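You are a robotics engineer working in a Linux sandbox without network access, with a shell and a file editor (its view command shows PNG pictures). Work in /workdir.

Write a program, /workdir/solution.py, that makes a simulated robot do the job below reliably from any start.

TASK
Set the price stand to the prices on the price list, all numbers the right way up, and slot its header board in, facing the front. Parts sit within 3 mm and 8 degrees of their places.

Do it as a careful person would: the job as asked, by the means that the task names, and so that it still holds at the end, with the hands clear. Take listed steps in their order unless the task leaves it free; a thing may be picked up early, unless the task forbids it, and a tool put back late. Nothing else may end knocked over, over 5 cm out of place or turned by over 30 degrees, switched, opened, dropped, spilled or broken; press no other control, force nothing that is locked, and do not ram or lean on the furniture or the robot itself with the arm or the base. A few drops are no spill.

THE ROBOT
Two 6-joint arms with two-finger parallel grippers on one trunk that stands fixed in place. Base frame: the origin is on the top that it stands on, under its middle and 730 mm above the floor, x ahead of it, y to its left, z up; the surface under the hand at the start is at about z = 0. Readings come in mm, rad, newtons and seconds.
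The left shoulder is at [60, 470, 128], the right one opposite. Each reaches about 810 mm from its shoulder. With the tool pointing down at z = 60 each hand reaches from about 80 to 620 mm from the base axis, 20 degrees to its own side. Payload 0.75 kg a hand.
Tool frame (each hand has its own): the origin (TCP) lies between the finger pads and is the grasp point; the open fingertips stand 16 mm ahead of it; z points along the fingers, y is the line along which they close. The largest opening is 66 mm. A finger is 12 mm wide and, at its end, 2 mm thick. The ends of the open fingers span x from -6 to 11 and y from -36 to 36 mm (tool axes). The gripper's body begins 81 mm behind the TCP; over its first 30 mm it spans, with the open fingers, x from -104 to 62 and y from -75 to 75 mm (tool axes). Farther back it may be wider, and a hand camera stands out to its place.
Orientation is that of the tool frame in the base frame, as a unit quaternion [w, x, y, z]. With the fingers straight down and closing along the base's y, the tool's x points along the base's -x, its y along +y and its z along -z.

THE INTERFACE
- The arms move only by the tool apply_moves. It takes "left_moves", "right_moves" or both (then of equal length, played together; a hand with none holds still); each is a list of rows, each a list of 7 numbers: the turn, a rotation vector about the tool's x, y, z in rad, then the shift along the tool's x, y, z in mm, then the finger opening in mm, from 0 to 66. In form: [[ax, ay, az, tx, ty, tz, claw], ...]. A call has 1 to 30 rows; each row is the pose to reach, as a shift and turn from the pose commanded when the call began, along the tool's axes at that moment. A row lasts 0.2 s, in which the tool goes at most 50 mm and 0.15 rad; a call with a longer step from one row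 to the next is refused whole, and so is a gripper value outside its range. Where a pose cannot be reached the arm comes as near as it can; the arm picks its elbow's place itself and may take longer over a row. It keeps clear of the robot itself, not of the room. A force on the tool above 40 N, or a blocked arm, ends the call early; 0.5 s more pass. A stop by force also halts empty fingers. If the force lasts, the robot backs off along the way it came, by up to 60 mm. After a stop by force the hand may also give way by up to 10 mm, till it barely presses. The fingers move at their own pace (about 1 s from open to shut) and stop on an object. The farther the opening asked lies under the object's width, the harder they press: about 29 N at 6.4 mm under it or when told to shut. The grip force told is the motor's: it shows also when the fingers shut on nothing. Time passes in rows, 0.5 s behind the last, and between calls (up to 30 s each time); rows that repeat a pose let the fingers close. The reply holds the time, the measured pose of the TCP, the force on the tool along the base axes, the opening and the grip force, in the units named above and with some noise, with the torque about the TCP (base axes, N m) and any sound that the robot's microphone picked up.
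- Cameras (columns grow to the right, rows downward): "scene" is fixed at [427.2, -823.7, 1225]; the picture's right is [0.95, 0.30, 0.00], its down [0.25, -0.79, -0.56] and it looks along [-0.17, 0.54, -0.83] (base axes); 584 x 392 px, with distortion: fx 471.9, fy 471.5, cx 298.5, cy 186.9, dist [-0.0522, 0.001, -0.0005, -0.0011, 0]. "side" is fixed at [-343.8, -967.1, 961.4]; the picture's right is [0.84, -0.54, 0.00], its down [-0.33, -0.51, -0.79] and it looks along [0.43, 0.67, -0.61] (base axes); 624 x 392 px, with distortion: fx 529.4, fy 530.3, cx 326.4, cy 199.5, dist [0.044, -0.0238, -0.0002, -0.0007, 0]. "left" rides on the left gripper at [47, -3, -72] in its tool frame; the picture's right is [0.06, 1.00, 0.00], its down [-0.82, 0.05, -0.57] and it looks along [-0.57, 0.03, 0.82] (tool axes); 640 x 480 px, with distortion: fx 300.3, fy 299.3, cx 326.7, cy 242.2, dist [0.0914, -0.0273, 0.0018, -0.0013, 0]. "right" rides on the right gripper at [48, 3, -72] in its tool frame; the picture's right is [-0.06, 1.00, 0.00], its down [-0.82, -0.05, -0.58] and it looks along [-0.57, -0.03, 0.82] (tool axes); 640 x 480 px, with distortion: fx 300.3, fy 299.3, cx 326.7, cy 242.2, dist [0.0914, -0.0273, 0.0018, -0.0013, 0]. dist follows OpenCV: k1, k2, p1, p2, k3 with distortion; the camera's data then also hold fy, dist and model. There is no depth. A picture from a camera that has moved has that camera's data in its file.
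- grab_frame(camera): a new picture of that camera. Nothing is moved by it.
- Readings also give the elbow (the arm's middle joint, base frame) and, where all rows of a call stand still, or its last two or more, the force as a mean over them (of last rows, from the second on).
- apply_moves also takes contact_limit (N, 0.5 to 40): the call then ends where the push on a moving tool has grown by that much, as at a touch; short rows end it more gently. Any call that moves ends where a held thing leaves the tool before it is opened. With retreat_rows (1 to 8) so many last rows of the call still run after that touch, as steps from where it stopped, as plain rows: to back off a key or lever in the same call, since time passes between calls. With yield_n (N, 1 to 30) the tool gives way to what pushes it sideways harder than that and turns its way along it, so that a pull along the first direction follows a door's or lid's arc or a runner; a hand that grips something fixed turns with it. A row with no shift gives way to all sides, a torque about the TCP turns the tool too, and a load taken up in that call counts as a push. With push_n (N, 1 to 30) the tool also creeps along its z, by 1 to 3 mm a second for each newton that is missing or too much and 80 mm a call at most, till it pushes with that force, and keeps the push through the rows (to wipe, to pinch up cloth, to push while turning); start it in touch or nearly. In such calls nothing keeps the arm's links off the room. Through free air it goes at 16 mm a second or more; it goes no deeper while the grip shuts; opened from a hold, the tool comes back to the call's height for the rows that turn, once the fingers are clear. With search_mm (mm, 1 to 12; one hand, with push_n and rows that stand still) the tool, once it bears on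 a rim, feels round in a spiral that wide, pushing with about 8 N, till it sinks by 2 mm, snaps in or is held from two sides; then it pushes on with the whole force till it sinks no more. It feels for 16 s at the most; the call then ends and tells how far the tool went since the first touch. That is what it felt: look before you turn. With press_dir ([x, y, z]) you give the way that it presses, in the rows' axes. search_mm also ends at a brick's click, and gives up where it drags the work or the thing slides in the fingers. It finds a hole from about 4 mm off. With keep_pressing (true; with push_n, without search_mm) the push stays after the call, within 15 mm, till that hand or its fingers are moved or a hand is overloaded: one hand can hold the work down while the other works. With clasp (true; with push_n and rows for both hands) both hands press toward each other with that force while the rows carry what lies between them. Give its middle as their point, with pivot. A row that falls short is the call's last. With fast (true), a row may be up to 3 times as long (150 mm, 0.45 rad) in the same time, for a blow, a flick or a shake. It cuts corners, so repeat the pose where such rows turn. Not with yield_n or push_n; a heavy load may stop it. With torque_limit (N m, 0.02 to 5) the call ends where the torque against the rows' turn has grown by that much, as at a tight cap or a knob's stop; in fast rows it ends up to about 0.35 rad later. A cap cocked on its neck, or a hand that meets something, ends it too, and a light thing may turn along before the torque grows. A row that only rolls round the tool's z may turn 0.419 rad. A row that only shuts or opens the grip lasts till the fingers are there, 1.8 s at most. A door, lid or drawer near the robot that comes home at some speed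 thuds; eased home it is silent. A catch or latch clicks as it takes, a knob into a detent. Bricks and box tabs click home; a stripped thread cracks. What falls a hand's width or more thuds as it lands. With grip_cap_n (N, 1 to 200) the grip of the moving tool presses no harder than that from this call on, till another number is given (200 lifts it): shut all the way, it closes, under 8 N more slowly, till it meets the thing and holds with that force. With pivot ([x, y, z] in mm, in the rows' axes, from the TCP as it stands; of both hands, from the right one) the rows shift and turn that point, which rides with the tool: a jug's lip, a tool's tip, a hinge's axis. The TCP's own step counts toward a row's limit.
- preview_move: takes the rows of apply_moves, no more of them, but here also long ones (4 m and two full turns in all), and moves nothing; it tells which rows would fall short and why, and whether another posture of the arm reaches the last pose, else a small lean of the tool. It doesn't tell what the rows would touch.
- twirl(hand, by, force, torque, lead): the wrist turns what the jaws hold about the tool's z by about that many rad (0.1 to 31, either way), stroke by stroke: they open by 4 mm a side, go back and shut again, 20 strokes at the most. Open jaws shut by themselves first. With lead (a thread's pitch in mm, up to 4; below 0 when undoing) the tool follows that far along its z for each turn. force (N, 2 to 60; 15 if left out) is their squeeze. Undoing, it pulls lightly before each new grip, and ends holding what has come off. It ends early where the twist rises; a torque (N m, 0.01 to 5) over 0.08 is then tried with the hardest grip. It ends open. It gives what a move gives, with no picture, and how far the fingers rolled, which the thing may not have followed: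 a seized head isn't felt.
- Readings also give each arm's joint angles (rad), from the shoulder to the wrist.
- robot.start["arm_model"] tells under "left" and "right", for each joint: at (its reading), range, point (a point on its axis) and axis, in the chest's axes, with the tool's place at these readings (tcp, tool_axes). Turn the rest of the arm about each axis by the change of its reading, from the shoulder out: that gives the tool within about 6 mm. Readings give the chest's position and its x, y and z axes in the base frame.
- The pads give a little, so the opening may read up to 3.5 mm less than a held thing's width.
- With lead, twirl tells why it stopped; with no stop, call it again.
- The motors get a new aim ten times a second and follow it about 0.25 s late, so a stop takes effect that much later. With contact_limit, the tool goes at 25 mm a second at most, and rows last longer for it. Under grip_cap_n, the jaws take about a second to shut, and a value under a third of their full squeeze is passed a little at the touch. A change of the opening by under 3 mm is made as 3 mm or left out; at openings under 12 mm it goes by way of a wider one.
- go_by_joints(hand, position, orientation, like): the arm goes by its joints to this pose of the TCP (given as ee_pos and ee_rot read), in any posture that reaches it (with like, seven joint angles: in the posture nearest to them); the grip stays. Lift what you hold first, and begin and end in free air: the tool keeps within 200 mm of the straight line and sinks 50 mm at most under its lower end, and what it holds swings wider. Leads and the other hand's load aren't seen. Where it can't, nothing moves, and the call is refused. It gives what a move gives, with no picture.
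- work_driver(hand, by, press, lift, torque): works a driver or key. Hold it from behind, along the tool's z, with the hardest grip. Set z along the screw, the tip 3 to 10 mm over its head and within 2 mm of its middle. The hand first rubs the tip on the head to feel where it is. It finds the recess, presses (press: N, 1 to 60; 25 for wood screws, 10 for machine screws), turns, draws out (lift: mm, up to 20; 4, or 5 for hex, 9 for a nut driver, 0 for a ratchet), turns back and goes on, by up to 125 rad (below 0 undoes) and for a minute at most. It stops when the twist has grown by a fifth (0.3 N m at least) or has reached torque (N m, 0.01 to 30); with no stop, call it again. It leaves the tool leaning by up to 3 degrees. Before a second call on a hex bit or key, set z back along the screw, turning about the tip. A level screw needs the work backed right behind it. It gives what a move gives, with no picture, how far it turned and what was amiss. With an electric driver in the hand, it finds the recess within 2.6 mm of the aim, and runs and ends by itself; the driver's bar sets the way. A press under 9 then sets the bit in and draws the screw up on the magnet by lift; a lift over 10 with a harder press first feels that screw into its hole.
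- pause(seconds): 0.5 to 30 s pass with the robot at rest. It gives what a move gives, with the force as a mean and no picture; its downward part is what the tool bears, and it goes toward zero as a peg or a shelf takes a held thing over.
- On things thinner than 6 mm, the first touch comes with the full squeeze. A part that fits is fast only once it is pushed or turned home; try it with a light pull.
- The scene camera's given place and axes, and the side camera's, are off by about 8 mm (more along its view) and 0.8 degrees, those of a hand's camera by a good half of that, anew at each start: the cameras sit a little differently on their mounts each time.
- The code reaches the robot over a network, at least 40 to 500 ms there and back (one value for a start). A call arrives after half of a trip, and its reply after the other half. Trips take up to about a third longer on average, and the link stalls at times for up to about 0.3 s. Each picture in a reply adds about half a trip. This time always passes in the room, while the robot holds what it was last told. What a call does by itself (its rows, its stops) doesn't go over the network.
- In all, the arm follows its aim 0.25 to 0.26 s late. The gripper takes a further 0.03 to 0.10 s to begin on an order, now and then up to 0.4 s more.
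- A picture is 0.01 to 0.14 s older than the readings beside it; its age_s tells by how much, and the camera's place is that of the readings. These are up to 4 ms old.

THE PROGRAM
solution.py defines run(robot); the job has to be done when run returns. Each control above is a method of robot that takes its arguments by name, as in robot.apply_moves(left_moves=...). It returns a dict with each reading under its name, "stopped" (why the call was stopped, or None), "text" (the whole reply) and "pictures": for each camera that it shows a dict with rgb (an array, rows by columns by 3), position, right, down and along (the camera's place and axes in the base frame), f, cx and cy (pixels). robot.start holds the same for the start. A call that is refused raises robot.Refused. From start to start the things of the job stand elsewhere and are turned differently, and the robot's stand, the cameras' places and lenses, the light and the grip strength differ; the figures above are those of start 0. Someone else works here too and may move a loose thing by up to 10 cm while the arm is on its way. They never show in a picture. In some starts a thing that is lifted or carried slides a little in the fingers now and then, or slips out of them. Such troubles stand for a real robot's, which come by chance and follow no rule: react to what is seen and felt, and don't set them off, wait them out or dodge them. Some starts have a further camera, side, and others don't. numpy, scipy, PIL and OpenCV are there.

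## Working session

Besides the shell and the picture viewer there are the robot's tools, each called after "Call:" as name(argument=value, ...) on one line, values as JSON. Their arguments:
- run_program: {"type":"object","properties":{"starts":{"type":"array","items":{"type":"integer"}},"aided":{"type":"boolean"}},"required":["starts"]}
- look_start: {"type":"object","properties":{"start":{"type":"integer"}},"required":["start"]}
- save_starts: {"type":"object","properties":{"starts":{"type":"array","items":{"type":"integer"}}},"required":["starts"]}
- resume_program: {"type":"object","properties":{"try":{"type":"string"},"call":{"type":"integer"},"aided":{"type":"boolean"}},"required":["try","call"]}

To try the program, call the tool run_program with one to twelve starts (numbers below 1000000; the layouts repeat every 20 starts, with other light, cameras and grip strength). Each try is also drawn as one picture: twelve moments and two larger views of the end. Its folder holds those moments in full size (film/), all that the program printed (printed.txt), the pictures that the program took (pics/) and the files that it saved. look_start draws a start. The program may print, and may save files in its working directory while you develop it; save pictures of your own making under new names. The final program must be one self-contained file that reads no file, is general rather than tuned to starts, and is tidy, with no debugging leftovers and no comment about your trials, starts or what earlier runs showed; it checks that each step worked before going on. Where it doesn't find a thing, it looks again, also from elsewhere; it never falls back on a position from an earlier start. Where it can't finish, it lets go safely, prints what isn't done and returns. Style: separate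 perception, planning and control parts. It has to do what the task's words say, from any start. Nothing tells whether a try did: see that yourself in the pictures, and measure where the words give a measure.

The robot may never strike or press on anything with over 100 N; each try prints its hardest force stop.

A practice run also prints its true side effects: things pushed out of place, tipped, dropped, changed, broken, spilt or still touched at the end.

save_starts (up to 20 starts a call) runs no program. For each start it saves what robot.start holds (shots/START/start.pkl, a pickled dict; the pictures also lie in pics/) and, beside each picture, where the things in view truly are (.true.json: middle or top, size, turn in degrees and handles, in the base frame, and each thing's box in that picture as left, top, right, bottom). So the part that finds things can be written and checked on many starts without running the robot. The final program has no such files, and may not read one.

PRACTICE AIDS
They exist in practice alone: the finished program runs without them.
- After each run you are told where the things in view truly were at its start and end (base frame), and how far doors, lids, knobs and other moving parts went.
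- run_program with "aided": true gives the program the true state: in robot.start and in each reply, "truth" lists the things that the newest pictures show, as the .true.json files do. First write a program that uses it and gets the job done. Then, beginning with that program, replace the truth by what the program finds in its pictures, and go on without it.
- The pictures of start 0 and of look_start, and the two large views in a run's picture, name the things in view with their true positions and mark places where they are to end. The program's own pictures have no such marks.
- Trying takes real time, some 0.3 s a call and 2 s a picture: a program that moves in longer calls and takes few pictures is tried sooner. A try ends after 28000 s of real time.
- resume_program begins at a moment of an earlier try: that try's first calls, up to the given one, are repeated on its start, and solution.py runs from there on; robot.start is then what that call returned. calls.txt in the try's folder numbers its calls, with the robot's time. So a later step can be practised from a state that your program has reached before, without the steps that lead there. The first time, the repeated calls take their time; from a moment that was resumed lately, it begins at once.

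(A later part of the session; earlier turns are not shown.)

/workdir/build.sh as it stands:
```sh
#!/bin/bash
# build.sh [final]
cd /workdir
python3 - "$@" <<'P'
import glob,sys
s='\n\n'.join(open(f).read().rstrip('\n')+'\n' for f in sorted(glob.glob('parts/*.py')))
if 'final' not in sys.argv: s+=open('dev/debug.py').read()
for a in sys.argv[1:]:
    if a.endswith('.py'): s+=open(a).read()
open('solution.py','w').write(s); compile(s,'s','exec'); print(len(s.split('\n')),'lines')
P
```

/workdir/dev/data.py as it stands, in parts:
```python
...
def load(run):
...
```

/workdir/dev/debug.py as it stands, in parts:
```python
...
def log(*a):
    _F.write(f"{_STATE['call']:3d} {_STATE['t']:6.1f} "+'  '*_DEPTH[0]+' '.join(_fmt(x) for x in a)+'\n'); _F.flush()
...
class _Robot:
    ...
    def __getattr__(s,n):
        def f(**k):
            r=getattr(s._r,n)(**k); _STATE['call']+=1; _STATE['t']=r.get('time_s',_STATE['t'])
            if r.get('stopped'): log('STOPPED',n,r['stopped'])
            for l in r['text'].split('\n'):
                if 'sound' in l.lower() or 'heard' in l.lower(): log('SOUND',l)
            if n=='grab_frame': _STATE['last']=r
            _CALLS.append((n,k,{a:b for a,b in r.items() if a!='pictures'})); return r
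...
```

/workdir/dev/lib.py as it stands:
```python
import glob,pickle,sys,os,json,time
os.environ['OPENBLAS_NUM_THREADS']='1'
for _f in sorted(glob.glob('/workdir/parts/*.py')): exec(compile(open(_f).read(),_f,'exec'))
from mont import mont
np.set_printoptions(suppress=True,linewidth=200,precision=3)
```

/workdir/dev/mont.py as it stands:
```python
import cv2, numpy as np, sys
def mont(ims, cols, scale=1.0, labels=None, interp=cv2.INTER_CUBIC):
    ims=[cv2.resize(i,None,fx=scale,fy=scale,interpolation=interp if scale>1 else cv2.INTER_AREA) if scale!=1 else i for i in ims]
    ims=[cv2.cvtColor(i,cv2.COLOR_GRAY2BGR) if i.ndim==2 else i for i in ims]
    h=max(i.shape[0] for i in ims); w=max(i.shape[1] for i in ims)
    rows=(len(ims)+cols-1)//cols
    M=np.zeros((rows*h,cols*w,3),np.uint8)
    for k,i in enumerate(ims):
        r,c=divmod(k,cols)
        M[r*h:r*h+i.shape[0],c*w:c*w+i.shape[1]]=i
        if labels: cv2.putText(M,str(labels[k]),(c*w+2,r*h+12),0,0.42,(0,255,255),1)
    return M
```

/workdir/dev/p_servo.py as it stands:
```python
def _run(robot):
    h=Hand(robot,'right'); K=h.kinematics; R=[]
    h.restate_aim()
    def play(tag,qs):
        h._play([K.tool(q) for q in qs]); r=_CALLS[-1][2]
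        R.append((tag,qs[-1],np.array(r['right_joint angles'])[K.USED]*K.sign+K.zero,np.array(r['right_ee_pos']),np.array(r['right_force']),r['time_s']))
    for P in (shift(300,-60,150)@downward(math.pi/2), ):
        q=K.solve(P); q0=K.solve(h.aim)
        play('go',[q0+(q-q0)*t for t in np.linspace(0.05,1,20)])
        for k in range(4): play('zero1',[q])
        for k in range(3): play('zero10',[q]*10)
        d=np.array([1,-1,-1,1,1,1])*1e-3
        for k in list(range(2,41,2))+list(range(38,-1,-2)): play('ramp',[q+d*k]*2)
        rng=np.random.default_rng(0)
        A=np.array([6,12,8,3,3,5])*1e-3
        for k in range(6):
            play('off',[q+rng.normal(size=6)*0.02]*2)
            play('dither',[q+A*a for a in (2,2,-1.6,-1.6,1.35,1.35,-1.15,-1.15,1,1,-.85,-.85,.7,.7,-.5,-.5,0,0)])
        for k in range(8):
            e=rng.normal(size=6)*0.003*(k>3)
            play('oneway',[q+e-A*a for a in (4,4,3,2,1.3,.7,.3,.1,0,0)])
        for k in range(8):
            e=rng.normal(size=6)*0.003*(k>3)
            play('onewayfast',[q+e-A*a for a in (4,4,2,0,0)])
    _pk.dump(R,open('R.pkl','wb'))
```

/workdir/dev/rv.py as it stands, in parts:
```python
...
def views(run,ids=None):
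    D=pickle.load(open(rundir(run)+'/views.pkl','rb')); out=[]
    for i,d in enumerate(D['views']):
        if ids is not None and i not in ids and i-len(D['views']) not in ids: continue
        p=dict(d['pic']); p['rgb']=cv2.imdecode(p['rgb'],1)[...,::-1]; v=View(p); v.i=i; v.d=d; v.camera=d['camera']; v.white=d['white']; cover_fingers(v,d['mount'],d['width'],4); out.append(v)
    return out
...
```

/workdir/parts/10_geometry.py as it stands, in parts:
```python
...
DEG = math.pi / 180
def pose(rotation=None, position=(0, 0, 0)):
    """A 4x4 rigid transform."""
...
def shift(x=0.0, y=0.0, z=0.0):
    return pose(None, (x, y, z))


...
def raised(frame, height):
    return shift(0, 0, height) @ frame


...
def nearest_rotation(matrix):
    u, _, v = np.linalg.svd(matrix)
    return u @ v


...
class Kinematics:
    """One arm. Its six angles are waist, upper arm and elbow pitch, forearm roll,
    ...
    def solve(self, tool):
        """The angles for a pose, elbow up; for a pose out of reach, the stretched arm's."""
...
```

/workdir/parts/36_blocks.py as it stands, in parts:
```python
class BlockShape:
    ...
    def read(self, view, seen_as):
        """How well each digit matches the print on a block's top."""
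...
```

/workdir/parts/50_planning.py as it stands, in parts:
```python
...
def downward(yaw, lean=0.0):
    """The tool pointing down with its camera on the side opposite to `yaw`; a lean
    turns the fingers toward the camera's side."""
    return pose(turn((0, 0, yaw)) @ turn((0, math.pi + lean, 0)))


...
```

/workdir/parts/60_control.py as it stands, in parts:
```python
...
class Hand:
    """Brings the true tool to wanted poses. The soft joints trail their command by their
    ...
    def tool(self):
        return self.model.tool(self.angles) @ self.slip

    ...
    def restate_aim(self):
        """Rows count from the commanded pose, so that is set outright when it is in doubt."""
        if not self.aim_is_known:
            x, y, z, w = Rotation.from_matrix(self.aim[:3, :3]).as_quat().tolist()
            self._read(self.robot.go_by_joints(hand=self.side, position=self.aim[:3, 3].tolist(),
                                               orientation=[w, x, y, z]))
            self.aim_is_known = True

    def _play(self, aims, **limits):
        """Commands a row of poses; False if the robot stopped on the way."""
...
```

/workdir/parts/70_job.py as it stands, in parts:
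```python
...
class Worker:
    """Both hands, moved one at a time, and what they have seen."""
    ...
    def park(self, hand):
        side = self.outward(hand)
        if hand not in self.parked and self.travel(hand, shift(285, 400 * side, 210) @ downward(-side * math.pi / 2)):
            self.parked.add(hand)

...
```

```bash
cd /workdir && cat > dev/t14.py <<'E'
from lib import *
R=pickle.load(open('/workdir/runs/009_start2/R.pkl','rb'))
D=pickle.load(open('/workdir/runs/009_start2/views.pkl','rb'))
K=Kinematics(D['start']['arm_model']['right'],D['start']['chest position'][2])
q0=R[0][1]
np.set_printoptions(precision=1)
for tag,c,q,p,f,t in R:
    print(f'{tag:10s}',f'{(c-q0)[0]*1e3:5.1f}','lag',(c-q)*1e3,'pos-cmd',p-K.tool(c)[:3,3])
E
cd dev && python3 t14.py; python3 -c "
import pickle
c=pickle.load(open('/workdir/runs/009_start2/calls.pkl','rb'))['calls'][5]; print(c[2])"
```

```text
go           0.0 lag [ 39.2   5.  -22.    5.5   1.3 -24.4] pos-cmd [ 14.3 -14.2  -4. ]
zero1        0.0 lag [ 39.2   5.  -22.    5.5   3.3 -22.4] pos-cmd [ 14.5 -14.   -4.2]
zero1        0.0 lag [ 39.2   5.  -22.    5.5   3.3 -22.4] pos-cmd [ 14.5 -14.   -4.2]
zero1        0.0 lag [ 39.2   5.  -22.    5.5   3.3 -22.4] pos-cmd [ 14.5 -14.   -4.2]
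zero1        0.0 lag [ 39.2   5.  -22.    5.5   3.3 -22.4] pos-cmd [ 14.5 -14.   -4.2]
zero10       0.0 lag [ 39.2   5.  -22.    5.5   3.3 -22.4] pos-cmd [ 14.5 -14.   -4.2]
zero10       0.0 lag [ 39.2   5.  -22.    5.5   3.3 -22.4] pos-cmd [ 14.6 -14.   -4.2]
zero10       0.0 lag [ 39.2   5.  -22.    5.5   3.3 -22.4] pos-cmd [ 14.6 -14.   -4.2]
ramp         2.0 lag [ 41.2   2.  -21.    7.5   3.3 -20.4] pos-cmd [ 16.  -14.2  -5.4]
ramp         4.0 lag [ 43.2  -0.  -23.    9.5   4.3 -18.4] pos-cmd [ 17.  -15.   -6.9]
ramp         6.0 lag [ 45.2  -2.  -25.   11.5   6.3 -16.4] pos-cmd [ 18.2 -15.7  -8.3]
ramp         8.0 lag [ 47.2  -4.  -23.   10.5   6.3 -14.4] pos-cmd [ 18.8 -15.9  -9.3]
ramp        10.0 lag [ 49.2  -6.  -25.   12.5   8.3 -12.4] pos-cmd [ 19.8 -16.6 -10.8]
ramp        12.0 lag [ 51.2  -8.  -25.   14.5   6.3 -10.4] pos-cmd [ 20.7 -17.4 -12. ]
ramp        14.0 lag [ 53.2 -10.  -26.   12.5   5.3 -10.4] pos-cmd [ 21.3 -18.  -12.8]
ramp        16.0 lag [ 55.2 -12.  -26.   14.5   3.3 -10.4] pos-cmd [ 22.2 -18.7 -13.8]
ramp        18.0 lag [ 57.2 -14.  -28.   16.5   5.3  -8.4] pos-cmd [ 23.4 -19.3 -15.4]
ramp        20.0 lag [ 57.2 -16.  -30.   18.5   6.3  -6.4] pos-cmd [ 24.2 -19.7 -16.8]
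ramp        22.0 lag [ 59.2 -18.  -32.   20.5   8.3  -4.4] pos-cmd [ 25.4 -20.3 -18.4]
ramp        24.0 lag [ 61.2 -20.  -34.   21.5  10.3  -3.4] pos-cmd [ 26.3 -20.7 -19.9]
ramp        26.0 lag [ 63.2 -22.  -36.   23.5  12.3  -1.4] pos-cmd [ 27.5 -21.3 -21.5]
ramp        28.0 lag [ 65.2 -24.  -38.   25.5  14.3   0.6] pos-cmd [ 28.7 -21.9 -23.1]
ramp        30.0 lag [ 67.2 -26.  -40.   27.5  14.3   2.6] pos-cmd [ 29.9 -22.5 -24.6]
ramp        32.0 lag [ 69.2 -28.  -42.   25.5  16.3   2.6] pos-cmd [ 30.6 -23.2 -26. ]
ramp        34.0 lag [ 71.2 -30.  -44.   27.5  18.3   4.6] pos-cmd [ 31.8 -23.6 -27.5]
ramp        36.0 lag [ 73.2 -32.  -46.   29.5  20.3   6.6] pos-cmd [ 33.1 -24.2 -29.1]
ramp        38.0 lag [ 75.2 -34.  -48.   31.5  22.3   8.6] pos-cmd [ 34.3 -24.7 -30.7]
ramp        40.0 lag [ 77.2 -36.  -50.   33.5  24.3  10.6] pos-cmd [ 35.5 -25.3 -32.2]
ramp        38.0 lag [ 75.2 -34.  -46.   31.5  25.3   8.6] pos-cmd [ 34.4 -24.  -30.8]
ramp        36.0 lag [ 73.2 -32.  -44.   27.5  30.3   9.6] pos-cmd [ 33.8 -22.4 -29. ]
ramp        34.0 lag [ 71.2 -30.  -42.   25.5  28.3   7.6] pos-cmd [ 32.5 -21.8 -27.4]
ramp        32.0 lag [ 69.2 -28.  -42.   23.5  30.3   7.6] pos-cmd [ 31.6 -20.6 -26.3]
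ramp        30.0 lag [ 67.2 -26.  -40.   25.5  30.3   5.6] pos-cmd [ 30.7 -20.  -24.7]
ramp        28.0 lag [ 65.2 -24.  -38.   23.5  28.3   3.6] pos-cmd [ 29.4 -19.4 -23.2]
ramp        26.0 lag [ 63.2 -22.  -36.   23.5  29.3   5.6] pos-cmd [ 29.2 -18.4 -21.6]
ramp        24.0 lag [ 61.2 -22.  -36.   21.5  32.3   6.6] pos-cmd [ 28.3 -17.3 -20.5]
ramp        22.0 lag [ 59.2 -20.  -34.   19.5  30.3   4.6] pos-cmd [ 27.1 -16.8 -19. ]
ramp        20.0 lag [ 57.2 -18.  -32.   17.5  28.3   2.6] pos-cmd [ 25.9 -16.2 -17.4]
ramp        18.0 lag [ 54.2 -20.  -30.   23.5  26.3   9.6] pos-cmd [ 25.3 -15.9 -18.2]
ramp        16.0 lag [ 50.2 -19.  -29.   21.5  28.3  10.6] pos-cmd [ 23.9 -14.9 -18. ]
ramp        14.0 lag [ 48.2 -17.  -33.   19.5  31.3  12.6] pos-cmd [ 22.2 -14.1 -18.5]
ramp        12.0 lag [ 46.2 -15.  -31.   17.5  29.3  10.6] pos-cmd [ 21.1 -13.3 -16.9]
ramp        10.0 lag [ 44.2 -13.  -29.   20.5  27.3  10.6] pos-cmd [ 20.5 -13.1 -15.1]
ramp         8.0 lag [ 42.2 -13.  -28.   18.5  29.3  11.6] pos-cmd [ 19.9 -12.2 -13.8]
ramp         6.0 lag [ 40.2 -11.  -26.   20.5  27.3   9.6] pos-cmd [ 19.4 -12.1 -13. ]
ramp         4.0 lag [ 38.2 -11.  -24.   20.5  28.3   7.6] pos-cmd [ 18.5 -11.4 -12.3]
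ramp         2.0 lag [ 38.2 -12.  -28.   19.5  28.3  10.6] pos-cmd [ 18.2 -11.6 -14.2]
ramp         0.0 lag [ 36.2 -14.  -26.   21.5  21.3  12.6] pos-cmd [ 17.4 -12.6 -14.3]
off          2.5 lag [ 39.7 -18.6 -14.2  23.6  18.6  21.9] pos-cmd [ 20.  -11.8 -13.4]
dither       0.0 lag [ 22.2 -37.  -40.   23.5  17.3  22.6] pos-cmd [ 10.2 -12.9 -28.6]
off         26.1 lag [ 32.3 -26.1 -47.   20.2  23.8  23.5] pos-cmd [ 13.4 -14.6 -25.4]
dither       0.0 lag [ 23.2 -37.  -40.   23.5  21.3  21.6] pos-cmd [ 10.7 -12.2 -28.2]
off        -46.5 lag [  4.7 -41.4 -46.9  25.8  22.4  15.3] pos-cmd [  2.7  -8.6 -33.6]
dither       0.0 lag [ 20.2 -40.  -31.   23.5  21.3  17.6] pos-cmd [ 10.4  -9.7 -28.1]
off          8.2 lag [ 28.5 -31.2 -33.5  24.8  18.   24.7] pos-cmd [ 13.3 -13.  -25.1]
dither       0.0 lag [ 23.2 -37.  -41.   23.5  29.3  21.6] pos-cmd [ 11.8 -11.7 -29.2]
off         18.1 lag [ 28.3 -35.1 -50.8  17.   24.1  26. ] pos-cmd [ 10.3 -14.4 -31.2]
dither       0.0 lag [ 22.2 -38.  -38.   23.5  28.3  17.6] pos-cmd [ 11.2 -10.5 -28.6]
off        -20.2 lag [ 16.  -42.2 -39.1  27.3  21.6  22.7] pos-cmd [  8.1 -10.5 -31.7]
dither       0.0 lag [ 25.2 -37.  -36.   23.5  29.3  19.6] pos-cmd [ 12.8 -10.4 -28.1]
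oneway       0.0 lag [ 27.2 -30.  -33.   23.5  19.3  26.6] pos-cmd [ 12.7 -12.  -23.6]
oneway       0.0 lag [ 25.2 -30.  -22.   26.5  21.3  22.6] pos-cmd [ 14.6  -9.5 -20.4]
oneway       0.0 lag [ 27.2 -24.  -31.   23.5  29.3  24.6] pos-cmd [ 14.1 -10.1 -21. ]
oneway       0.0 lag [ 27.2 -24.  -34.   24.5  26.3  26.6] pos-cmd [ 13.7 -11.5 -21.8]
oneway      -1.3 lag [ 27.9 -26.5 -30.7  23.   29.3  23.9] pos-cmd [ 14.  -10.3 -21.7]
oneway       4.8 lag [ 28.  -26.  -27.1  23.9  24.4  23.7] pos-cmd [ 14.9 -10.  -19.8]
oneway       3.0 lag [ 26.2 -29.9 -30.5  24.5  27.3  25.4] pos-cmd [ 14.1 -10.4 -23. ]
oneway       0.1 lag [ 27.4 -20.  -35.4  21.6  32.1  23.4] pos-cmd [ 13.4 -10.4 -19.9]
onewayfast   0.0 lag [ 25.2 -28.  -24.   26.5  22.3  22.6] pos-cmd [ 14.6  -9.8 -19.7]
onewayfast   0.0 lag [ 27.2 -24.  -34.   28.5  28.3  24.6] pos-cmd [ 14.2 -11.4 -21.8]
onewayfast   0.0 lag [ 27.2 -23.  -34.   28.5  29.3  22.6] pos-cmd [ 14.8 -11.3 -20.4]
onewayfast   0.0 lag [ 25.2 -23.  -34.   26.5  26.3  17.6] pos-cmd [ 13.7 -11.  -20.3]
onewayfast  -6.8 lag [ 20.5 -19.8 -37.7  24.8  29.   22.2] pos-cmd [ 11.2  -9.9 -19.9]
onewayfast   2.1 lag [ 29.3 -23.3 -31.7  26.7  30.8  26.1] pos-cmd [ 15.9 -11.2 -20.4]
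onewayfast   2.4 lag [ 29.6 -23.5 -32.7  22.2  23.9  27.3] pos-cmd [ 14.5 -11.7 -20.5]
onewayfast  -4.3 lag [ 24.9 -22.2 -42.7  25.4  32.1  23.4] pos-cmd [ 11.9 -11.6 -22.5]
{'stopped': None, 'text': "time_s: 9.0\nleft_ee_pos: [289.3, 51.0, 264.0]\nleft_ee_rot: [-0.007, -0.003, 1.0, 0.016]\nleft_force: [4.7, -3.9, 6.0]\nleft_mean force: [4.58, -4.22, 6.38]\nleft_wrist_torque: [-0.93, 0.12, 0.06]\nleft_gripper_width: 66.0\nleft_grasp_force: 0.1\nleft_joint angles: [1.072, 0.538, 0.0, 0.665, -0.003, 1.974, 1.075]\nleft_elbow: [157.9, 290.0, 354.9]\nright_ee_pos: [314.5, -74.0, 145.8]\nright_ee_rot: [-0.006, -0.685, 0.729, -0.003]\nright_force: [-4.0, -15.1, -2.1]\nright_mean force: [-3.22, -15.19, -1.99]\nright_wrist_torque: [-0.4, 1.03, -0.73]\nright_gripper_width: 66.0\nright_grasp_force: 0.1\nright_joint angles: [1.002, 0.414, 0.0, 1.267, -0.005, 1.475, -0.508]\nright_elbow: [154.1, -322.1, 378.9]\nright joints allow a turn about the tool's z of: [3.491, -2.443]\nthe right wrist leant on something, up to 12 N\nchest position: [0.2, 0.1, 127.8]\nchest axes: [[1.0, 0.0, 0.0], [0.0, 1.0, 0.0], [0.0, 0.0, 1.0]]", 'time_s': 9.0, 'left_ee_pos': [289.3, 51.0, 264.0], 'left_ee_rot': [-0.007, -0.003, 1.0, 0.016], 'left_force': [4.7, -3.9, 6.0], 'left_mean force': [4.58, -4.22, 6.38], 'left_wrist_torque': [-0.93, 0.12, 0.06], 'left_gripper_width': 66.0, 'left_grasp_force': 0.1, 'left_joint angles': [1.072, 0.538, 0.0, 0.665, -0.003, 1.974, 1.075], 'left_elbow': [157.9, 290.0, 354.9], 'right_ee_pos': [314.5, -74.0, 145.8], 'right_ee_rot': [-0.006, -0.685, 0.729, -0.003], 'right_force': [-4.0, -15.1, -2.1], 'right_mean force': [-3.22, -15.19, -1.99], 'right_wrist_torque': [-0.4, 1.03, -0.73], 'right_gripper_width': 66.0, 'right_grasp_force': 0.1, 'right_joint angles': [1.002, 0.414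, 0.0, 1.267, -0.005, 1.475, -0.508], 'right_elbow': [154.1, -322.1, 378.9], "right joints allow a turn about the tool's z of": [3.491, -2.443], 'the right wrist leant on something, up to 12 N': '', 'chest position': [0.2, 0.1, 127.8], 'chest axes': [[1.0, 0.0, 0.0], [0.0, 1.0, 0.0], [0.0, 0.0, 1.0]], 'truth': [{'name': 'price stand', 'centre': [275.0, -7.0, 28.0], 'size': [216.0, 218.0, 56.0], 'yaw': -80.0, 'tilt': 0, 'foot_top_z': [0.0, 56.0]}, {'name': 'number two block', 'centre': [126.0, -278.0, 16.0], 'size': [22.0, 22.0, 32.0], 'yaw': -97.0, 'tilt': 0, 'foot_top_z': [0.0, 32.0]}, {'name': 'number seven block', 'centre': [357.0, -275.0, 16.0], 'size': [22.0, 22.0, 32.0], 'yaw': -11.0, 'tilt': 0, 'foot_top_z': [0.0, 32.0]}, {'name': 'number zero block', 'centre': [401.0, -326.0, 16.0], 'size': [22.0, 22.0, 32.0], 'yaw': -96.0, 'tilt': 0, 'foot_top_z': [0.0, 32.0]}, {'name': 'number three block', 'centre': [403.0, 242.0, 16.0], 'size': [22.0, 22.0, 32.0], 'yaw': -46.0, 'tilt': 0, 'foot_top_z': [0.0, 32.0]}, {'name': 'number two block', 'centre': [269.0, 158.0, 16.0], 'size': [22.0, 22.0, 32.0], 'yaw': -175.0, 'tilt': 0, 'foot_top_z': [0.0, 32.0]}, {'name': 'number zero block', 'centre': [230.0, -175.0, 16.0], 'size': [22.0, 22.0, 32.0], 'yaw': -9.0, 'tilt': 0, 'foot_top_z': [0.0, 32.0]}, {'name': 'number eight block', 'centre': [337.0, 174.0, 16.0], 'size': [22.0, 22.0, 32.0], 'yaw': -86.0, 'tilt': 0, 'foot_top_z': [0.0, 32.0]}, {'name': 'number six block', 'centre': [178.0, 163.0, 16.0], 'size': [22.0, 22.0, 32.0], 'yaw': 26.0, 'tilt': 0, 'foot_top_z': [0.0, 32.0]}, {'name': 'number zero block', 'centre': [175.0, 271.0, 16.0], 'size': [22.0, 22.0, 32.0], 'yaw': -9.0, 'tilt': 0, 'foot_top_z': [0.0, 32.0]}, {'name': 'number one block', 'centre': [146.0, -208.0, 16.0],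 'size': [22.0, 22.0, 32.0], 'yaw': -38.0, 'tilt': 0, 'foot_top_z': [0.0, 32.0]}, {'name': 'number zero block', 'centre': [400.0, 150.0, 16.0], 'size': [22.0, 22.0, 32.0], 'yaw': 172.0, 'tilt': 0, 'foot_top_z': [0.0, 32.0]}, {'name': 'number eight block', 'centre': [298.0, -209.0, 16.0], 'size': [22.0, 22.0, 32.0], 'yaw': -123.0, 'tilt': 0, 'foot_top_z': [0.0, 32.0]}, {'name': 'number zero block', 'centre': [242.0, -248.0, 16.0], 'size': [22.0, 22.0, 32.0], 'yaw': -99.0, 'tilt': 0, 'foot_top_z': [0.0, 32.0]}, {'name': 'header board', 'centre': [528.0, -222.0, 39.0], 'size': [160.0, 5.0, 62.0], 'yaw': -58.0, 'tilt': 0, 'foot_top_z': [8.0, 70.0]}, {'name': 'number nine block', 'centre': [345.0, -165.0, 16.0], 'size': [22.0, 22.0, 32.0], 'yaw': -89.0, 'tilt': 0, 'foot_top_z': [0.0, 32.0]}]}
```

```bash
cd /workdir && python3 - <<'E'
import glob,pickle,re
for d in sorted(glob.glob('shots/*/start.pkl'),key=lambda s:int(s.split('/')[1])):
    s=pickle.load(open(d,'rb')); print(d.split('/')[1],s['left_ee_pos'],s['left_ee_rot'],s['right_ee_pos'],s['right_ee_rot'])
C=pickle.load(open('runs/008_start2/calls.pkl','rb'))['calls']
from collections import Counter
print(Counter(re.sub(r'[\d.]+','#',k) for c in C for k in c[2]))
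E
python3 - <<'E'
s=open('/workdir/dev/debug.py').read()
s=s.replace("""                if 'sound' in l.lower() or 'heard' in l.lower(): log('SOUND',l)""","""                if l and not l.startswith(('time_s','left_','right_','chest','left joints allow','right joints allow','age_s')) and n!='grab_frame': log('REMARK',l)""")
open('/workdir/dev/debug.py','w').write(s)
s=open('/workdir/dev/p_servo.py').read()
s=s.replace("h=Hand(robot,'right'); K=h.kinematics; R=[]\n    h.restate_aim()","W=Worker(robot); h=W.hands[0]; K=h.kinematics; R=[]\n    h.restate_aim(); W.hands[1].restate_aim(); W.park(W.hands[1])")
open('/workdir/dev/p_servo.py','w').write(s)
E
./build.sh dev/p_servo.py
```

```text
0 [395.4, 471.6, 266.7] [-0.01, 0.0, 1.0, 0.0] [379.0, -461.4, 273.7] [-0.01, 0.0, 1.0, -0.001]
1 [343.0, 79.4, 220.5] [-0.008, 0.004, 1.0, 0.01] [361.1, -208.4, 222.9] [-0.007, 0.0, 1.0, -0.007]
2 [284.8, 46.7, 264.8] [-0.006, 0.003, 1.0, 0.011] [342.9, -238.1, 221.4] [-0.01, -0.003, 1.0, -0.005]
3 [330.6, 125.3, 256.7] [-0.007, 0.003, 1.0, 0.009] [327.5, -127.6, 221.4] [-0.008, -0.004, 1.0, -0.01]
4 [325.1, 138.2, 255.9] [-0.006, 0.003, 1.0, 0.009] [323.4, -141.4, 266.4] [-0.007, -0.005, 1.0, -0.009]
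5 [318.4, 153.2, 220.9] [-0.008, 0.003, 1.0, 0.01] [334.4, -108.1, 220.6] [-0.007, -0.004, 1.0, -0.009]
6 [339.7, 93.4, 220.0] [-0.007, 0.003, 1.0, 0.009] [318.5, -149.9, 221.1] [-0.008, -0.004, 1.0, -0.009]
7 [342.8, 81.8, 221.0] [-0.007, 0.004, 1.0, 0.01] [297.9, -191.1, 281.3] [-0.007, -0.003, 1.0, -0.009]
8 [349.2, 45.1, 219.0] [-0.008, 0.004, 1.0, 0.01] [339.3, -313.7, 273.6] [-0.009, -0.001, 1.0, -0.005]
9 [282.6, 57.3, 265.8] [-0.005, 0.003, 1.0, 0.011] [363.2, -204.3, 221.4] [-0.009, -0.003, 1.0, -0.007]
10 [343.4, 78.6, 220.7] [-0.008, 0.003, 1.0, 0.011] [283.1, -213.3, 313.0] [-0.007, -0.003, 1.0, -0.008]
11 [335.9, 107.0, 220.9] [-0.008, 0.003, 1.0, 0.01] [336.0, -248.9, 247.8] [-0.009, -0.002, 1.0, -0.007]
12 [319.8, 148.2, 220.9] [-0.008, 0.004, 1.0, 0.009] [315.9, -155.5, 220.8] [-0.008, -0.004, 1.0, -0.009]
13 [272.0, 99.2, 275.9] [-0.007, 0.002, 1.0, 0.011] [288.4, -205.3, 283.3] [-0.007, -0.002, 1.0, -0.007]
14 [336.9, 105.1, 263.5] [-0.007, 0.002, 1.0, 0.009] [390.1, -301.1, 254.6] [-0.009, -0.002, 1.0, -0.005]
15 [344.8, 72.9, 219.7] [-0.008, 0.004, 1.0, 0.01] [362.8, -274.5, 247.5] [-0.009, -0.001, 1.0, -0.006]
16 [344.1, 73.6, 220.4] [-0.007, 0.004, 1.0, 0.011] [352.4, -223.4, 222.4] [-0.009, -0.003, 1.0, -0.007]
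17 [286.5, 18.7, 220.7] [-0.006, 0.005, 1.0, 0.01] [314.7, -276.6, 332.5] [-0.008, -0.001, 1.0, -0.006]
18 [326.2, 262.0, 269.7] [-0.009, 0.001, 1.0, 0.007] [281.5, -55.9, 275.0] [-0.005, -0.006, 1.0, -0.008]
19 [394.7, 472.1, 235.0] [-0.01, 0.0, 1.0, 0.0] [390.3, -433.2, 242.7] [-0.009, 0.0, 1.0, -0.002]
Counter({'stopped': 481, 'text': 481, 'truth': 481, 'time_s': 415, 'left_ee_pos': 415, 'left_ee_rot': 415, 'left_force': 415, 'left_wrist_torque': 415, 'left_gripper_width': 415, 'left_grasp_force': 415, 'left_joint angles': 415, 'left_elbow': 415, 'right_ee_pos': 415, 'right_ee_rot': 415, 'right_force': 415, 'right_wrist_torque': 415, 'right_gripper_width': 415, 'right_grasp_force': 415, 'right_joint angles': 415, 'right_elbow': 415, 'chest position': 415, 'chest axes': 415, "left joints allow a turn about the tool's z of": 243, "right joints allow a turn about the tool's z of": 170, 'left_mean force': 73, 'right_mean force': 73, 'taken': 66})
1967 lines
```

Call:
run_program(starts=[2], aided=true)

```text
start 2: the program ran to its end; ended at 132 s after 79 calls; force stops 0; side effects: none; picture: runs/010_start2/film.png
truly, at the start (base frame, mm): price stand middle [275.0, -7.0, 28.0], turned -80.0 degrees; number two block middle [126.0, -278.0, 16.0], turned -97.0 degrees; number seven block middle [357.0, -275.0, 16.0], turned -11.0 degrees; number zero block middle [401.0, -326.0, 16.0], turned -96.0 degrees; number three block middle [403.0, 242.0, 16.0], turned -46.0 degrees; number two block middle [269.0, 158.0, 16.0], turned -175.0 degrees; number zero block middle [230.0, -175.0, 16.0], turned -9.0 degrees; number eight block middle [337.0, 174.0, 16.0], turned -86.0 degrees; number six block middle [178.0, 163.0, 16.0], turned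 26.0 degrees; number zero block middle [175.0, 271.0, 16.0], turned -9.0 degrees; number one block middle [146.0, -208.0, 16.0], turned -38.0 degrees; number zero block middle [400.0, 150.0, 16.0], turned 172.0 degrees; number eight block middle [298.0, -209.0, 16.0], turned -123.0 degrees; number zero block middle [242.0, -248.0, 16.0], turned -99.0 degrees; header board middle [528.0, -222.0, 39.0], turned -58.0 degrees; number nine block middle [345.0, -165.0, 16.0], turned -89.0 degrees
truly, at the end (base frame, mm): price stand middle [275.0, -7.0, 28.0], turned -80.0 degrees; number two block middle [126.0, -278.0, 16.0], turned -97.0 degrees; number seven block middle [357.0, -275.0, 16.0], turned -11.0 degrees; number zero block middle [401.0, -326.0, 16.0], turned -96.0 degrees; number three block middle [403.0, 242.0, 16.0], turned -46.0 degrees; number two block middle [269.0, 158.0, 16.0], turned -175.0 degrees; number zero block middle [230.0, -175.0, 16.0], turned -9.0 degrees; number eight block middle [337.0, 174.0, 16.0], turned -86.0 degrees; number six block middle [178.0, 163.0, 16.0], turned 26.0 degrees; number zero block middle [175.0, 271.0, 16.0], turned -9.0 degrees; number one block middle [146.0, -208.0, 16.0], turned -38.0 degrees; number zero block middle [400.0, 150.0, 16.0], turned 172.0 degrees; number eight block middle [298.0, -209.0, 16.0], turned -123.0 degrees; number zero block middle [242.0, -248.0, 16.0], turned -99.0 degrees; header board middle [528.0, -222.0, 39.0], turned -58.0 degrees; number nine block middle [345.0, -165.0, 16.0], turned -89.0 degrees
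```

```bash
cd /workdir/dev && sed -i 's/009_/010_/g' t14.py && python3 t14.py; grep -c REMARK ../runs/010_start2/log.txt
```

```text
go           0.0 lag [  4.2 -10.  -20.    0.5   3.3 -10.4] pos-cmd [ -0.5  -3.9 -10.8]
zero1        0.0 lag [  4.2 -12.  -19.    0.5   3.3 -10.4] pos-cmd [ -0.4  -3.7 -10.8]
zero1        0.0 lag [  4.2 -12.  -19.    0.5   3.3 -10.4] pos-cmd [ -0.4  -3.7 -10.8]
zero1        0.0 lag [  4.2 -12.  -19.    0.5   3.3 -10.4] pos-cmd [ -0.4  -3.7 -10.8]
zero1        0.0 lag [  4.2 -12.  -19.    0.5   3.3 -10.4] pos-cmd [ -0.4  -3.7 -10.8]
zero10       0.0 lag [  4.2 -12.  -19.    0.5   3.3 -10.4] pos-cmd [ -0.4  -3.7 -10.8]
zero10       0.0 lag [  4.2 -12.  -19.    0.5   3.3 -10.4] pos-cmd [ -0.4  -3.7 -10.8]
zero10       0.0 lag [  4.2 -12.  -19.    0.5   3.3 -10.4] pos-cmd [ -0.4  -3.7 -10.8]
ramp         2.0 lag [  3.2 -14.  -15.    2.5   0.3  -8.4] pos-cmd [  0.2  -3.8 -10.5]
ramp         4.0 lag [  5.2 -16.  -12.    1.5  -2.7  -6.4] pos-cmd [  0.7  -3.9 -11.1]
ramp         6.0 lag [  5.2 -18.  -14.   -0.5   6.3  -4.4] pos-cmd [  1.2  -2.5 -12.6]
ramp         8.0 lag [  5.2 -20.  -16.    1.5   8.3  -2.4] pos-cmd [  1.8  -2.9 -13.9]
ramp        10.0 lag [  6.2 -22.  -18.    3.5   4.3  -0.4] pos-cmd [  1.2  -4.1 -15.4]
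ramp        12.0 lag [  4.2 -24.  -17.    5.5  -0.7   1.6] pos-cmd [  0.9  -4.4 -16. ]
ramp        14.0 lag [  3.2 -26.  -19.    7.5   5.3   0.6] pos-cmd [  0.9  -3.5 -17.5]
ramp        16.0 lag [  3.2 -28.  -17.    2.5   2.3  -1.4] pos-cmd [  0.1  -3.1 -17.7]
ramp        18.0 lag [  5.2 -30.  -19.    2.5   4.3   0.6] pos-cmd [  0.9  -3.6 -19.3]
ramp        20.0 lag [  3.2 -32.  -16.    4.5  -0.7   0.6] pos-cmd [  0.9  -3.8 -19.5]
ramp        22.0 lag [  4.2 -34.  -14.    6.5  -2.7   1.6] pos-cmd [  1.3  -3.8 -20.1]
ramp        24.0 lag [  6.2 -27.  -16.    0.5   5.3   3.6] pos-cmd [  1.8  -2.8 -18.2]
ramp        26.0 lag [  4.2 -29.  -18.    2.5   7.3   3.6] pos-cmd [  1.6  -3.  -19.8]
ramp        28.0 lag [  6.2 -31.  -20.    4.5   3.3   3.6] pos-cmd [  1.6  -4.5 -20.7]
ramp        30.0 lag [  5.2 -33.  -19.    6.5   0.3   2.6] pos-cmd [  2.   -4.  -20.6]
ramp        32.0 lag [  7.2 -30.  -21.    1.5   7.3   4.6] pos-cmd [  2.1  -3.3 -20.3]
ramp        34.0 lag [  5.2 -32.  -23.    3.5   6.3   4.6] pos-cmd [  1.5  -3.5 -21.1]
ramp        36.0 lag [  4.2 -32.  -16.    5.5   1.3   2.6] pos-cmd [  1.7  -2.9 -20.3]
ramp        38.0 lag [  4.2 -34.  -13.    7.5  -3.7   1.6] pos-cmd [  1.6  -3.  -20.3]
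ramp        40.0 lag [  6.2 -35.  -15.    2.5   1.3   3.6] pos-cmd [  2.   -2.9 -20.8]
ramp        38.0 lag [  4.2 -33.  -13.    0.5   3.3   1.6] pos-cmd [  1.   -1.6 -19.2]
ramp        36.0 lag [  2.2 -29.  -11.    1.5   6.3  -0.4] pos-cmd [  0.9  -0.5 -17.2]
ramp        34.0 lag [  0.2 -27.   -9.   -0.5   4.3  -2.4] pos-cmd [ -0.4  -0.  -15.6]
ramp        32.0 lag [ -1.8 -25.  -10.   -2.5   7.3  -4.4] pos-cmd [ -1.2   1.1 -15.2]
ramp        30.0 lag [ -3.8 -23.   -8.   -0.5   2.3  -6.4] pos-cmd [ -2.3   0.9 -13.6]
ramp        28.0 lag [ -3.8 -23.   -6.   -2.5   3.3  -6.4] pos-cmd [ -2.5   1.6 -12.1]
ramp        26.0 lag [ -5.8 -21.   -4.   -4.5   5.3  -7.4] pos-cmd [ -3.    2.5 -10.7]
ramp        24.0 lag [ -6.8 -19.   -4.    1.5   3.3  -9.4] pos-cmd [-2.7  1.7 -9.5]
ramp        22.0 lag [ -8.8 -17.   -2.   -0.5   1.3  -9.4] pos-cmd [-3.1  2.1 -7.7]
ramp        20.0 lag [ -4.8 -15.    0.   -2.5   1.3  -7.4] pos-cmd [-2.6  2.  -6.3]
ramp        18.0 lag [ -5.8 -13.   -7.   -4.5   5.3  -8.4] pos-cmd [-3.3  2.  -7.6]
ramp        16.0 lag [ -7.8 -11.   -7.    2.5   5.3  -6.4] pos-cmd [-2.5  1.2 -7. ]
ramp        14.0 lag [-9.8 -9.  -8.   0.5  7.3 -8.4] pos-cmd [-4.   2.  -6.5]
ramp        12.0 lag [ -7.8 -10.   -6.   -1.5  -0.7  -8.4] pos-cmd [-4.5  1.3 -6.5]
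ramp        10.0 lag [-6.8 -8.  -4.  -3.5  1.3 -5.4] pos-cmd [-3.4  1.3 -5.2]
ramp         8.0 lag [ -6.8 -13.   -6.    1.5  -0.7  -5.4] pos-cmd [-2.8  0.1 -7.4]
ramp         6.0 lag [ -8.8 -11.   -4.   -0.5   0.3  -7.4] pos-cmd [-3.7  1.7 -5.8]
ramp         4.0 lag [-5.8 -9.  -3.  -2.5  2.3 -8.4] pos-cmd [-3.1  1.5 -5.3]
ramp         2.0 lag [-5.8 -7.  -5.  -4.5  3.3 -8.4] pos-cmd [-3.6  1.9 -4.6]
ramp         0.0 lag [ -5.8 -14.   -5.    0.5   0.3  -6.4] pos-cmd [-2.9  0.7 -7.5]
off          2.5 lag [ -3.3 -16.6   2.8   4.6  -3.4   0.9] pos-cmd [-0.9  0.7 -6.5]
dither       0.0 lag [ -0.8 -23.  -10.    0.5   1.3  -3.4] pos-cmd [ -1.4  -1.5 -13.3]
off         26.1 lag [  4.3  -7.1 -26.   -1.8   2.8  -2.5] pos-cmd [ -1.2  -5.2 -10.8]
dither       0.0 lag [ -0.8 -14.  -20.    2.5   7.3   1.6] pos-cmd [ -1.7  -2.8 -12.3]
off        -46.5 lag [ -3.3 -18.4 -22.9   2.8   4.4  -4.7] pos-cmd [ -3.4  -2.5 -15.6]
dither       0.0 lag [ -3.8 -23.   -1.   -1.5  -5.7  -3.4] pos-cmd [ -2.4   0.3 -10.7]
off          8.2 lag [  4.5 -10.2  -3.5   3.8  -5.    3.7] pos-cmd [ 1.5 -2.6 -6.2]
dither       0.0 lag [  1.2 -14.  -20.    0.5  10.3   0.6] pos-cmd [ -0.9  -2.2 -12.4]
off         18.1 lag [  3.3 -12.1 -31.8  -1.   12.1   1. ] pos-cmd [ -1.   -5.3 -15.2]
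dither       0.0 lag [  4.2 -19.   -6.   -1.5  -3.7   3.6] pos-cmd [  0.1  -2.2 -10.9]
off        -20.2 lag [ -2.  -23.2  -9.1   2.3   2.6   7.7] pos-cmd [ -1.3  -0.9 -13.9]
dither       0.0 lag [  3.2 -19.   -8.   -1.5   0.3   1.6] pos-cmd [ -0.5  -1.8 -11.6]
oneway       0.0 lag [  3.2 -12.    2.    5.5  -1.7   0.6] pos-cmd [ 2.1 -0.6 -4.5]
oneway       0.0 lag [  4.2  -3.  -12.   -1.5   7.3   3.6] pos-cmd [ 1.3 -2.  -5.2]
oneway       0.0 lag [  4.2  -5.  -10.    3.5   8.3   3.6] pos-cmd [ 2.7 -1.9 -4.6]
oneway       0.0 lag [ 8.2 -9.  -8.  -1.5  7.3  5.6] pos-cmd [ 3.  -1.9 -5.7]
oneway      -1.3 lag [  4.9 -10.5  -4.7  -1.    1.3   0.9] pos-cmd [ 1.2 -1.8 -6.2]
oneway       4.8 lag [ 6.  -8.  -8.1  0.9  1.4  2.7] pos-cmd [ 1.4 -2.1 -6. ]
oneway       3.0 lag [ 6.2 -3.9 -9.5  5.5  6.3  4.4] pos-cmd [ 2.5 -2.5 -4.7]
oneway       0.1 lag [ 6.4 -8.  -0.4  3.6 -2.9  2.4] pos-cmd [ 3.  -2.4 -4.1]
onewayfast   0.0 lag [  6.2  -0.  -13.    5.5   7.3   5.6] pos-cmd [ 2.6 -3.3 -4. ]
onewayfast   0.0 lag [ 3.2 -5.  -6.   2.5  5.3  1.6] pos-cmd [ 1.5 -1.3 -4.7]
onewayfast   0.0 lag [  1.2  -2.  -12.    3.5   7.3   0.6] pos-cmd [ 0.2 -1.6 -4.2]
onewayfast   0.0 lag [  4.2  -2.  -12.   -1.5   3.3   3.6] pos-cmd [ 0.8 -2.5 -3.7]
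onewayfast  -6.8 lag [ 8.5 -7.8 -7.7 -1.2  5.   9.2] pos-cmd [ 3.  -2.8 -6.1]
onewayfast   2.1 lag [ 8.3 -9.3 -1.7 -0.3 -1.2  9.1] pos-cmd [ 2.4 -2.  -4. ]
onewayfast   2.4 lag [  6.6  -0.5 -16.7  -0.8   2.9  10.3] pos-cmd [ 1.  -4.  -4.5]
onewayfast  -4.3 lag [ 8.9 -2.2 -2.7 -2.6 -4.9  6.4] pos-cmd [ 2.4 -3.3 -1.6]
0
```

```bash
cd /workdir/dev && cat > t15.py <<'E'
from lib import *
R=pickle.load(open('/workdir/runs/010_start2/R.pkl','rb'))[7:]
D=pickle.load(open('/workdir/runs/010_start2/views.pkl','rb'))
K=Kinematics(D['start']['arm_model']['right'],D['start']['chest position'][2])
c=np.array([r[1] for r in R]); q=np.array([r[2] for r in R]); lag=c-q
def rnd(x,s): return np.round(x/s)*s
H={}
for s in (0.005,0.01,0.5*DEG,0.02,DEG):
    H[f'rotvec{s:.4f}']=lambda M,s=s: Rotation.from_rotvec(rnd(Rotation.from_matrix(M).as_rotvec(),s)).as_matrix()
    H[f'quat{s:.4f}']=lambda M,s=s: Rotation.from_quat(rnd(Rotation.from_matrix(M).as_quat(),s)).as_matrix()
    H[f'mat{s:.4f}']=lambda M,s=s: nearest_rotation(rnd(M,s))
    for o in ('xyz','XYZ','yxz'): H[f'{o}{s:.4f}']=lambda M,s=s,o=o: Rotation.from_euler(o,rnd(Rotation.from_matrix(M).as_euler(o),s)).as_matrix()
print('none',lag.std(0)*1e3)
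out=[]
for n,f in H.items():
    cc=np.array([K.solve(pose(f(K.tool(x)[:3,:3]),K.tool(x)[:3,3])) for x in c]); out.append(((cc-q).std(0)[4],n,(cc-q).std(0)*1e3))
for o in sorted(out,key=lambda o:o[0])[:6]: print(o[1:])
E
python3 t15.py
```

```text
none [5.155 9.849 7.117 2.952 3.865 5.209]
('rotvec0.0050', array([5.153, 9.878, 7.15 , 3.166, 4.041, 5.289]))
('xyz0.0050', array([ 5.194, 10.09 ,  7.112,  3.281,  4.052,  5.94 ]))
('mat0.0050', array([5.215, 9.939, 7.255, 3.064, 4.096, 5.33 ]))
('yxz0.0050', array([5.171, 9.921, 7.513, 3.083, 4.734, 5.185]))
('XYZ0.0050', array([ 5.166, 10.014,  7.509,  3.096,  4.809,  5.8  ]))
('xyz0.0087', array([5.2  , 9.847, 7.828, 3.941, 5.105, 5.569]))
```

```bash
cd /workdir && cat > dev/p_servo.py <<'E'

def _run(robot):
    W=Worker(robot); h=W.hands[0]; K=h.kinematics; R=[]
    h.restate_aim(); W.hands[1].restate_aim(); W.park(W.hands[1])
    def play(tag,Ps,**k):
        h._play(Ps,**k); r=_CALLS[-1][2]
        R.append((tag,K.solve(Ps[-1]),np.array(r['right_joint angles'])[K.USED]*K.sign+K.zero,np.array(r['right_ee_pos']),np.array(r['right_force']),r['time_s']))
    P=shift(300,-60,130)@downward(math.pi/2)
    play('go',[raised(P,30),P])
    for k in range(1,15): play('down1',[raised(P,-k)])
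    for k in list(range(1,13))+list(range(11,-1,-1)): play('x.7',[shift(.7*k,0,-14)@P])
    for k in range(5):
        play('up',[raised(P,z) for z in (10,25,40)])
        play('hover',[raised(P,z) for z in (30,20,10,4,1,0,0)])
        play('  in',[raised(P,z) for z in (-2,-4,-6,-6)],**({'contact_limit':20} if k>2 else {}))
    _pk.dump(R,open('R.pkl','wb'))
E
./build.sh dev/p_servo.py
```

```text
1957 lines
```

Call:
run_program(starts=[2], aided=true)

```text
start 2: the program ran to its end; ended at 67 s after 57 calls; force stops 0; side effects: none; picture: runs/011_start2/film.png
truly, at the start (base frame, mm): price stand middle [275.0, -7.0, 28.0], turned -80.0 degrees; number two block middle [126.0, -278.0, 16.0], turned -97.0 degrees; number seven block middle [357.0, -275.0, 16.0], turned -11.0 degrees; number zero block middle [401.0, -326.0, 16.0], turned -96.0 degrees; number three block middle [403.0, 242.0, 16.0], turned -46.0 degrees; number two block middle [269.0, 158.0, 16.0], turned -175.0 degrees; number zero block middle [230.0, -175.0, 16.0], turned -9.0 degrees; number eight block middle [337.0, 174.0, 16.0], turned -86.0 degrees; number six block middle [178.0, 163.0, 16.0], turned 26.0 degrees; number zero block middle [175.0, 271.0, 16.0], turned -9.0 degrees; number one block middle [146.0, -208.0, 16.0], turned -38.0 degrees; number zero block middle [400.0, 150.0, 16.0], turned 172.0 degrees; number eight block middle [298.0, -209.0, 16.0], turned -123.0 degrees; number zero block middle [242.0, -248.0, 16.0], turned -99.0 degrees; header board middle [528.0, -222.0, 39.0], turned -58.0 degrees; number nine block middle [345.0, -165.0, 16.0], turned -89.0 degrees
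truly, at the end (base frame, mm): price stand middle [275.0, -7.0, 28.0], turned -80.0 degrees; number two block middle [126.0, -278.0, 16.0], turned -97.0 degrees; number seven block middle [357.0, -275.0, 16.0], turned -11.0 degrees; number zero block middle [401.0, -326.0, 16.0], turned -96.0 degrees; number three block middle [403.0, 242.0, 16.0], turned -46.0 degrees; number two block middle [269.0, 158.0, 16.0], turned -175.0 degrees; number zero block middle [230.0, -175.0, 16.0], turned -9.0 degrees; number eight block middle [337.0, 174.0, 16.0], turned -86.0 degrees; number six block middle [178.0, 163.0, 16.0], turned 26.0 degrees; number zero block middle [175.0, 271.0, 16.0], turned -9.0 degrees; number one block middle [146.0, -208.0, 16.0], turned -38.0 degrees; number zero block middle [400.0, 150.0, 16.0], turned 172.0 degrees; number eight block middle [298.0, -209.0, 16.0], turned -123.0 degrees; number zero block middle [242.0, -248.0, 16.0], turned -99.0 degrees; header board middle [528.0, -222.0, 39.0], turned -58.0 degrees; number nine block middle [345.0, -165.0, 16.0], turned -89.0 degrees
```

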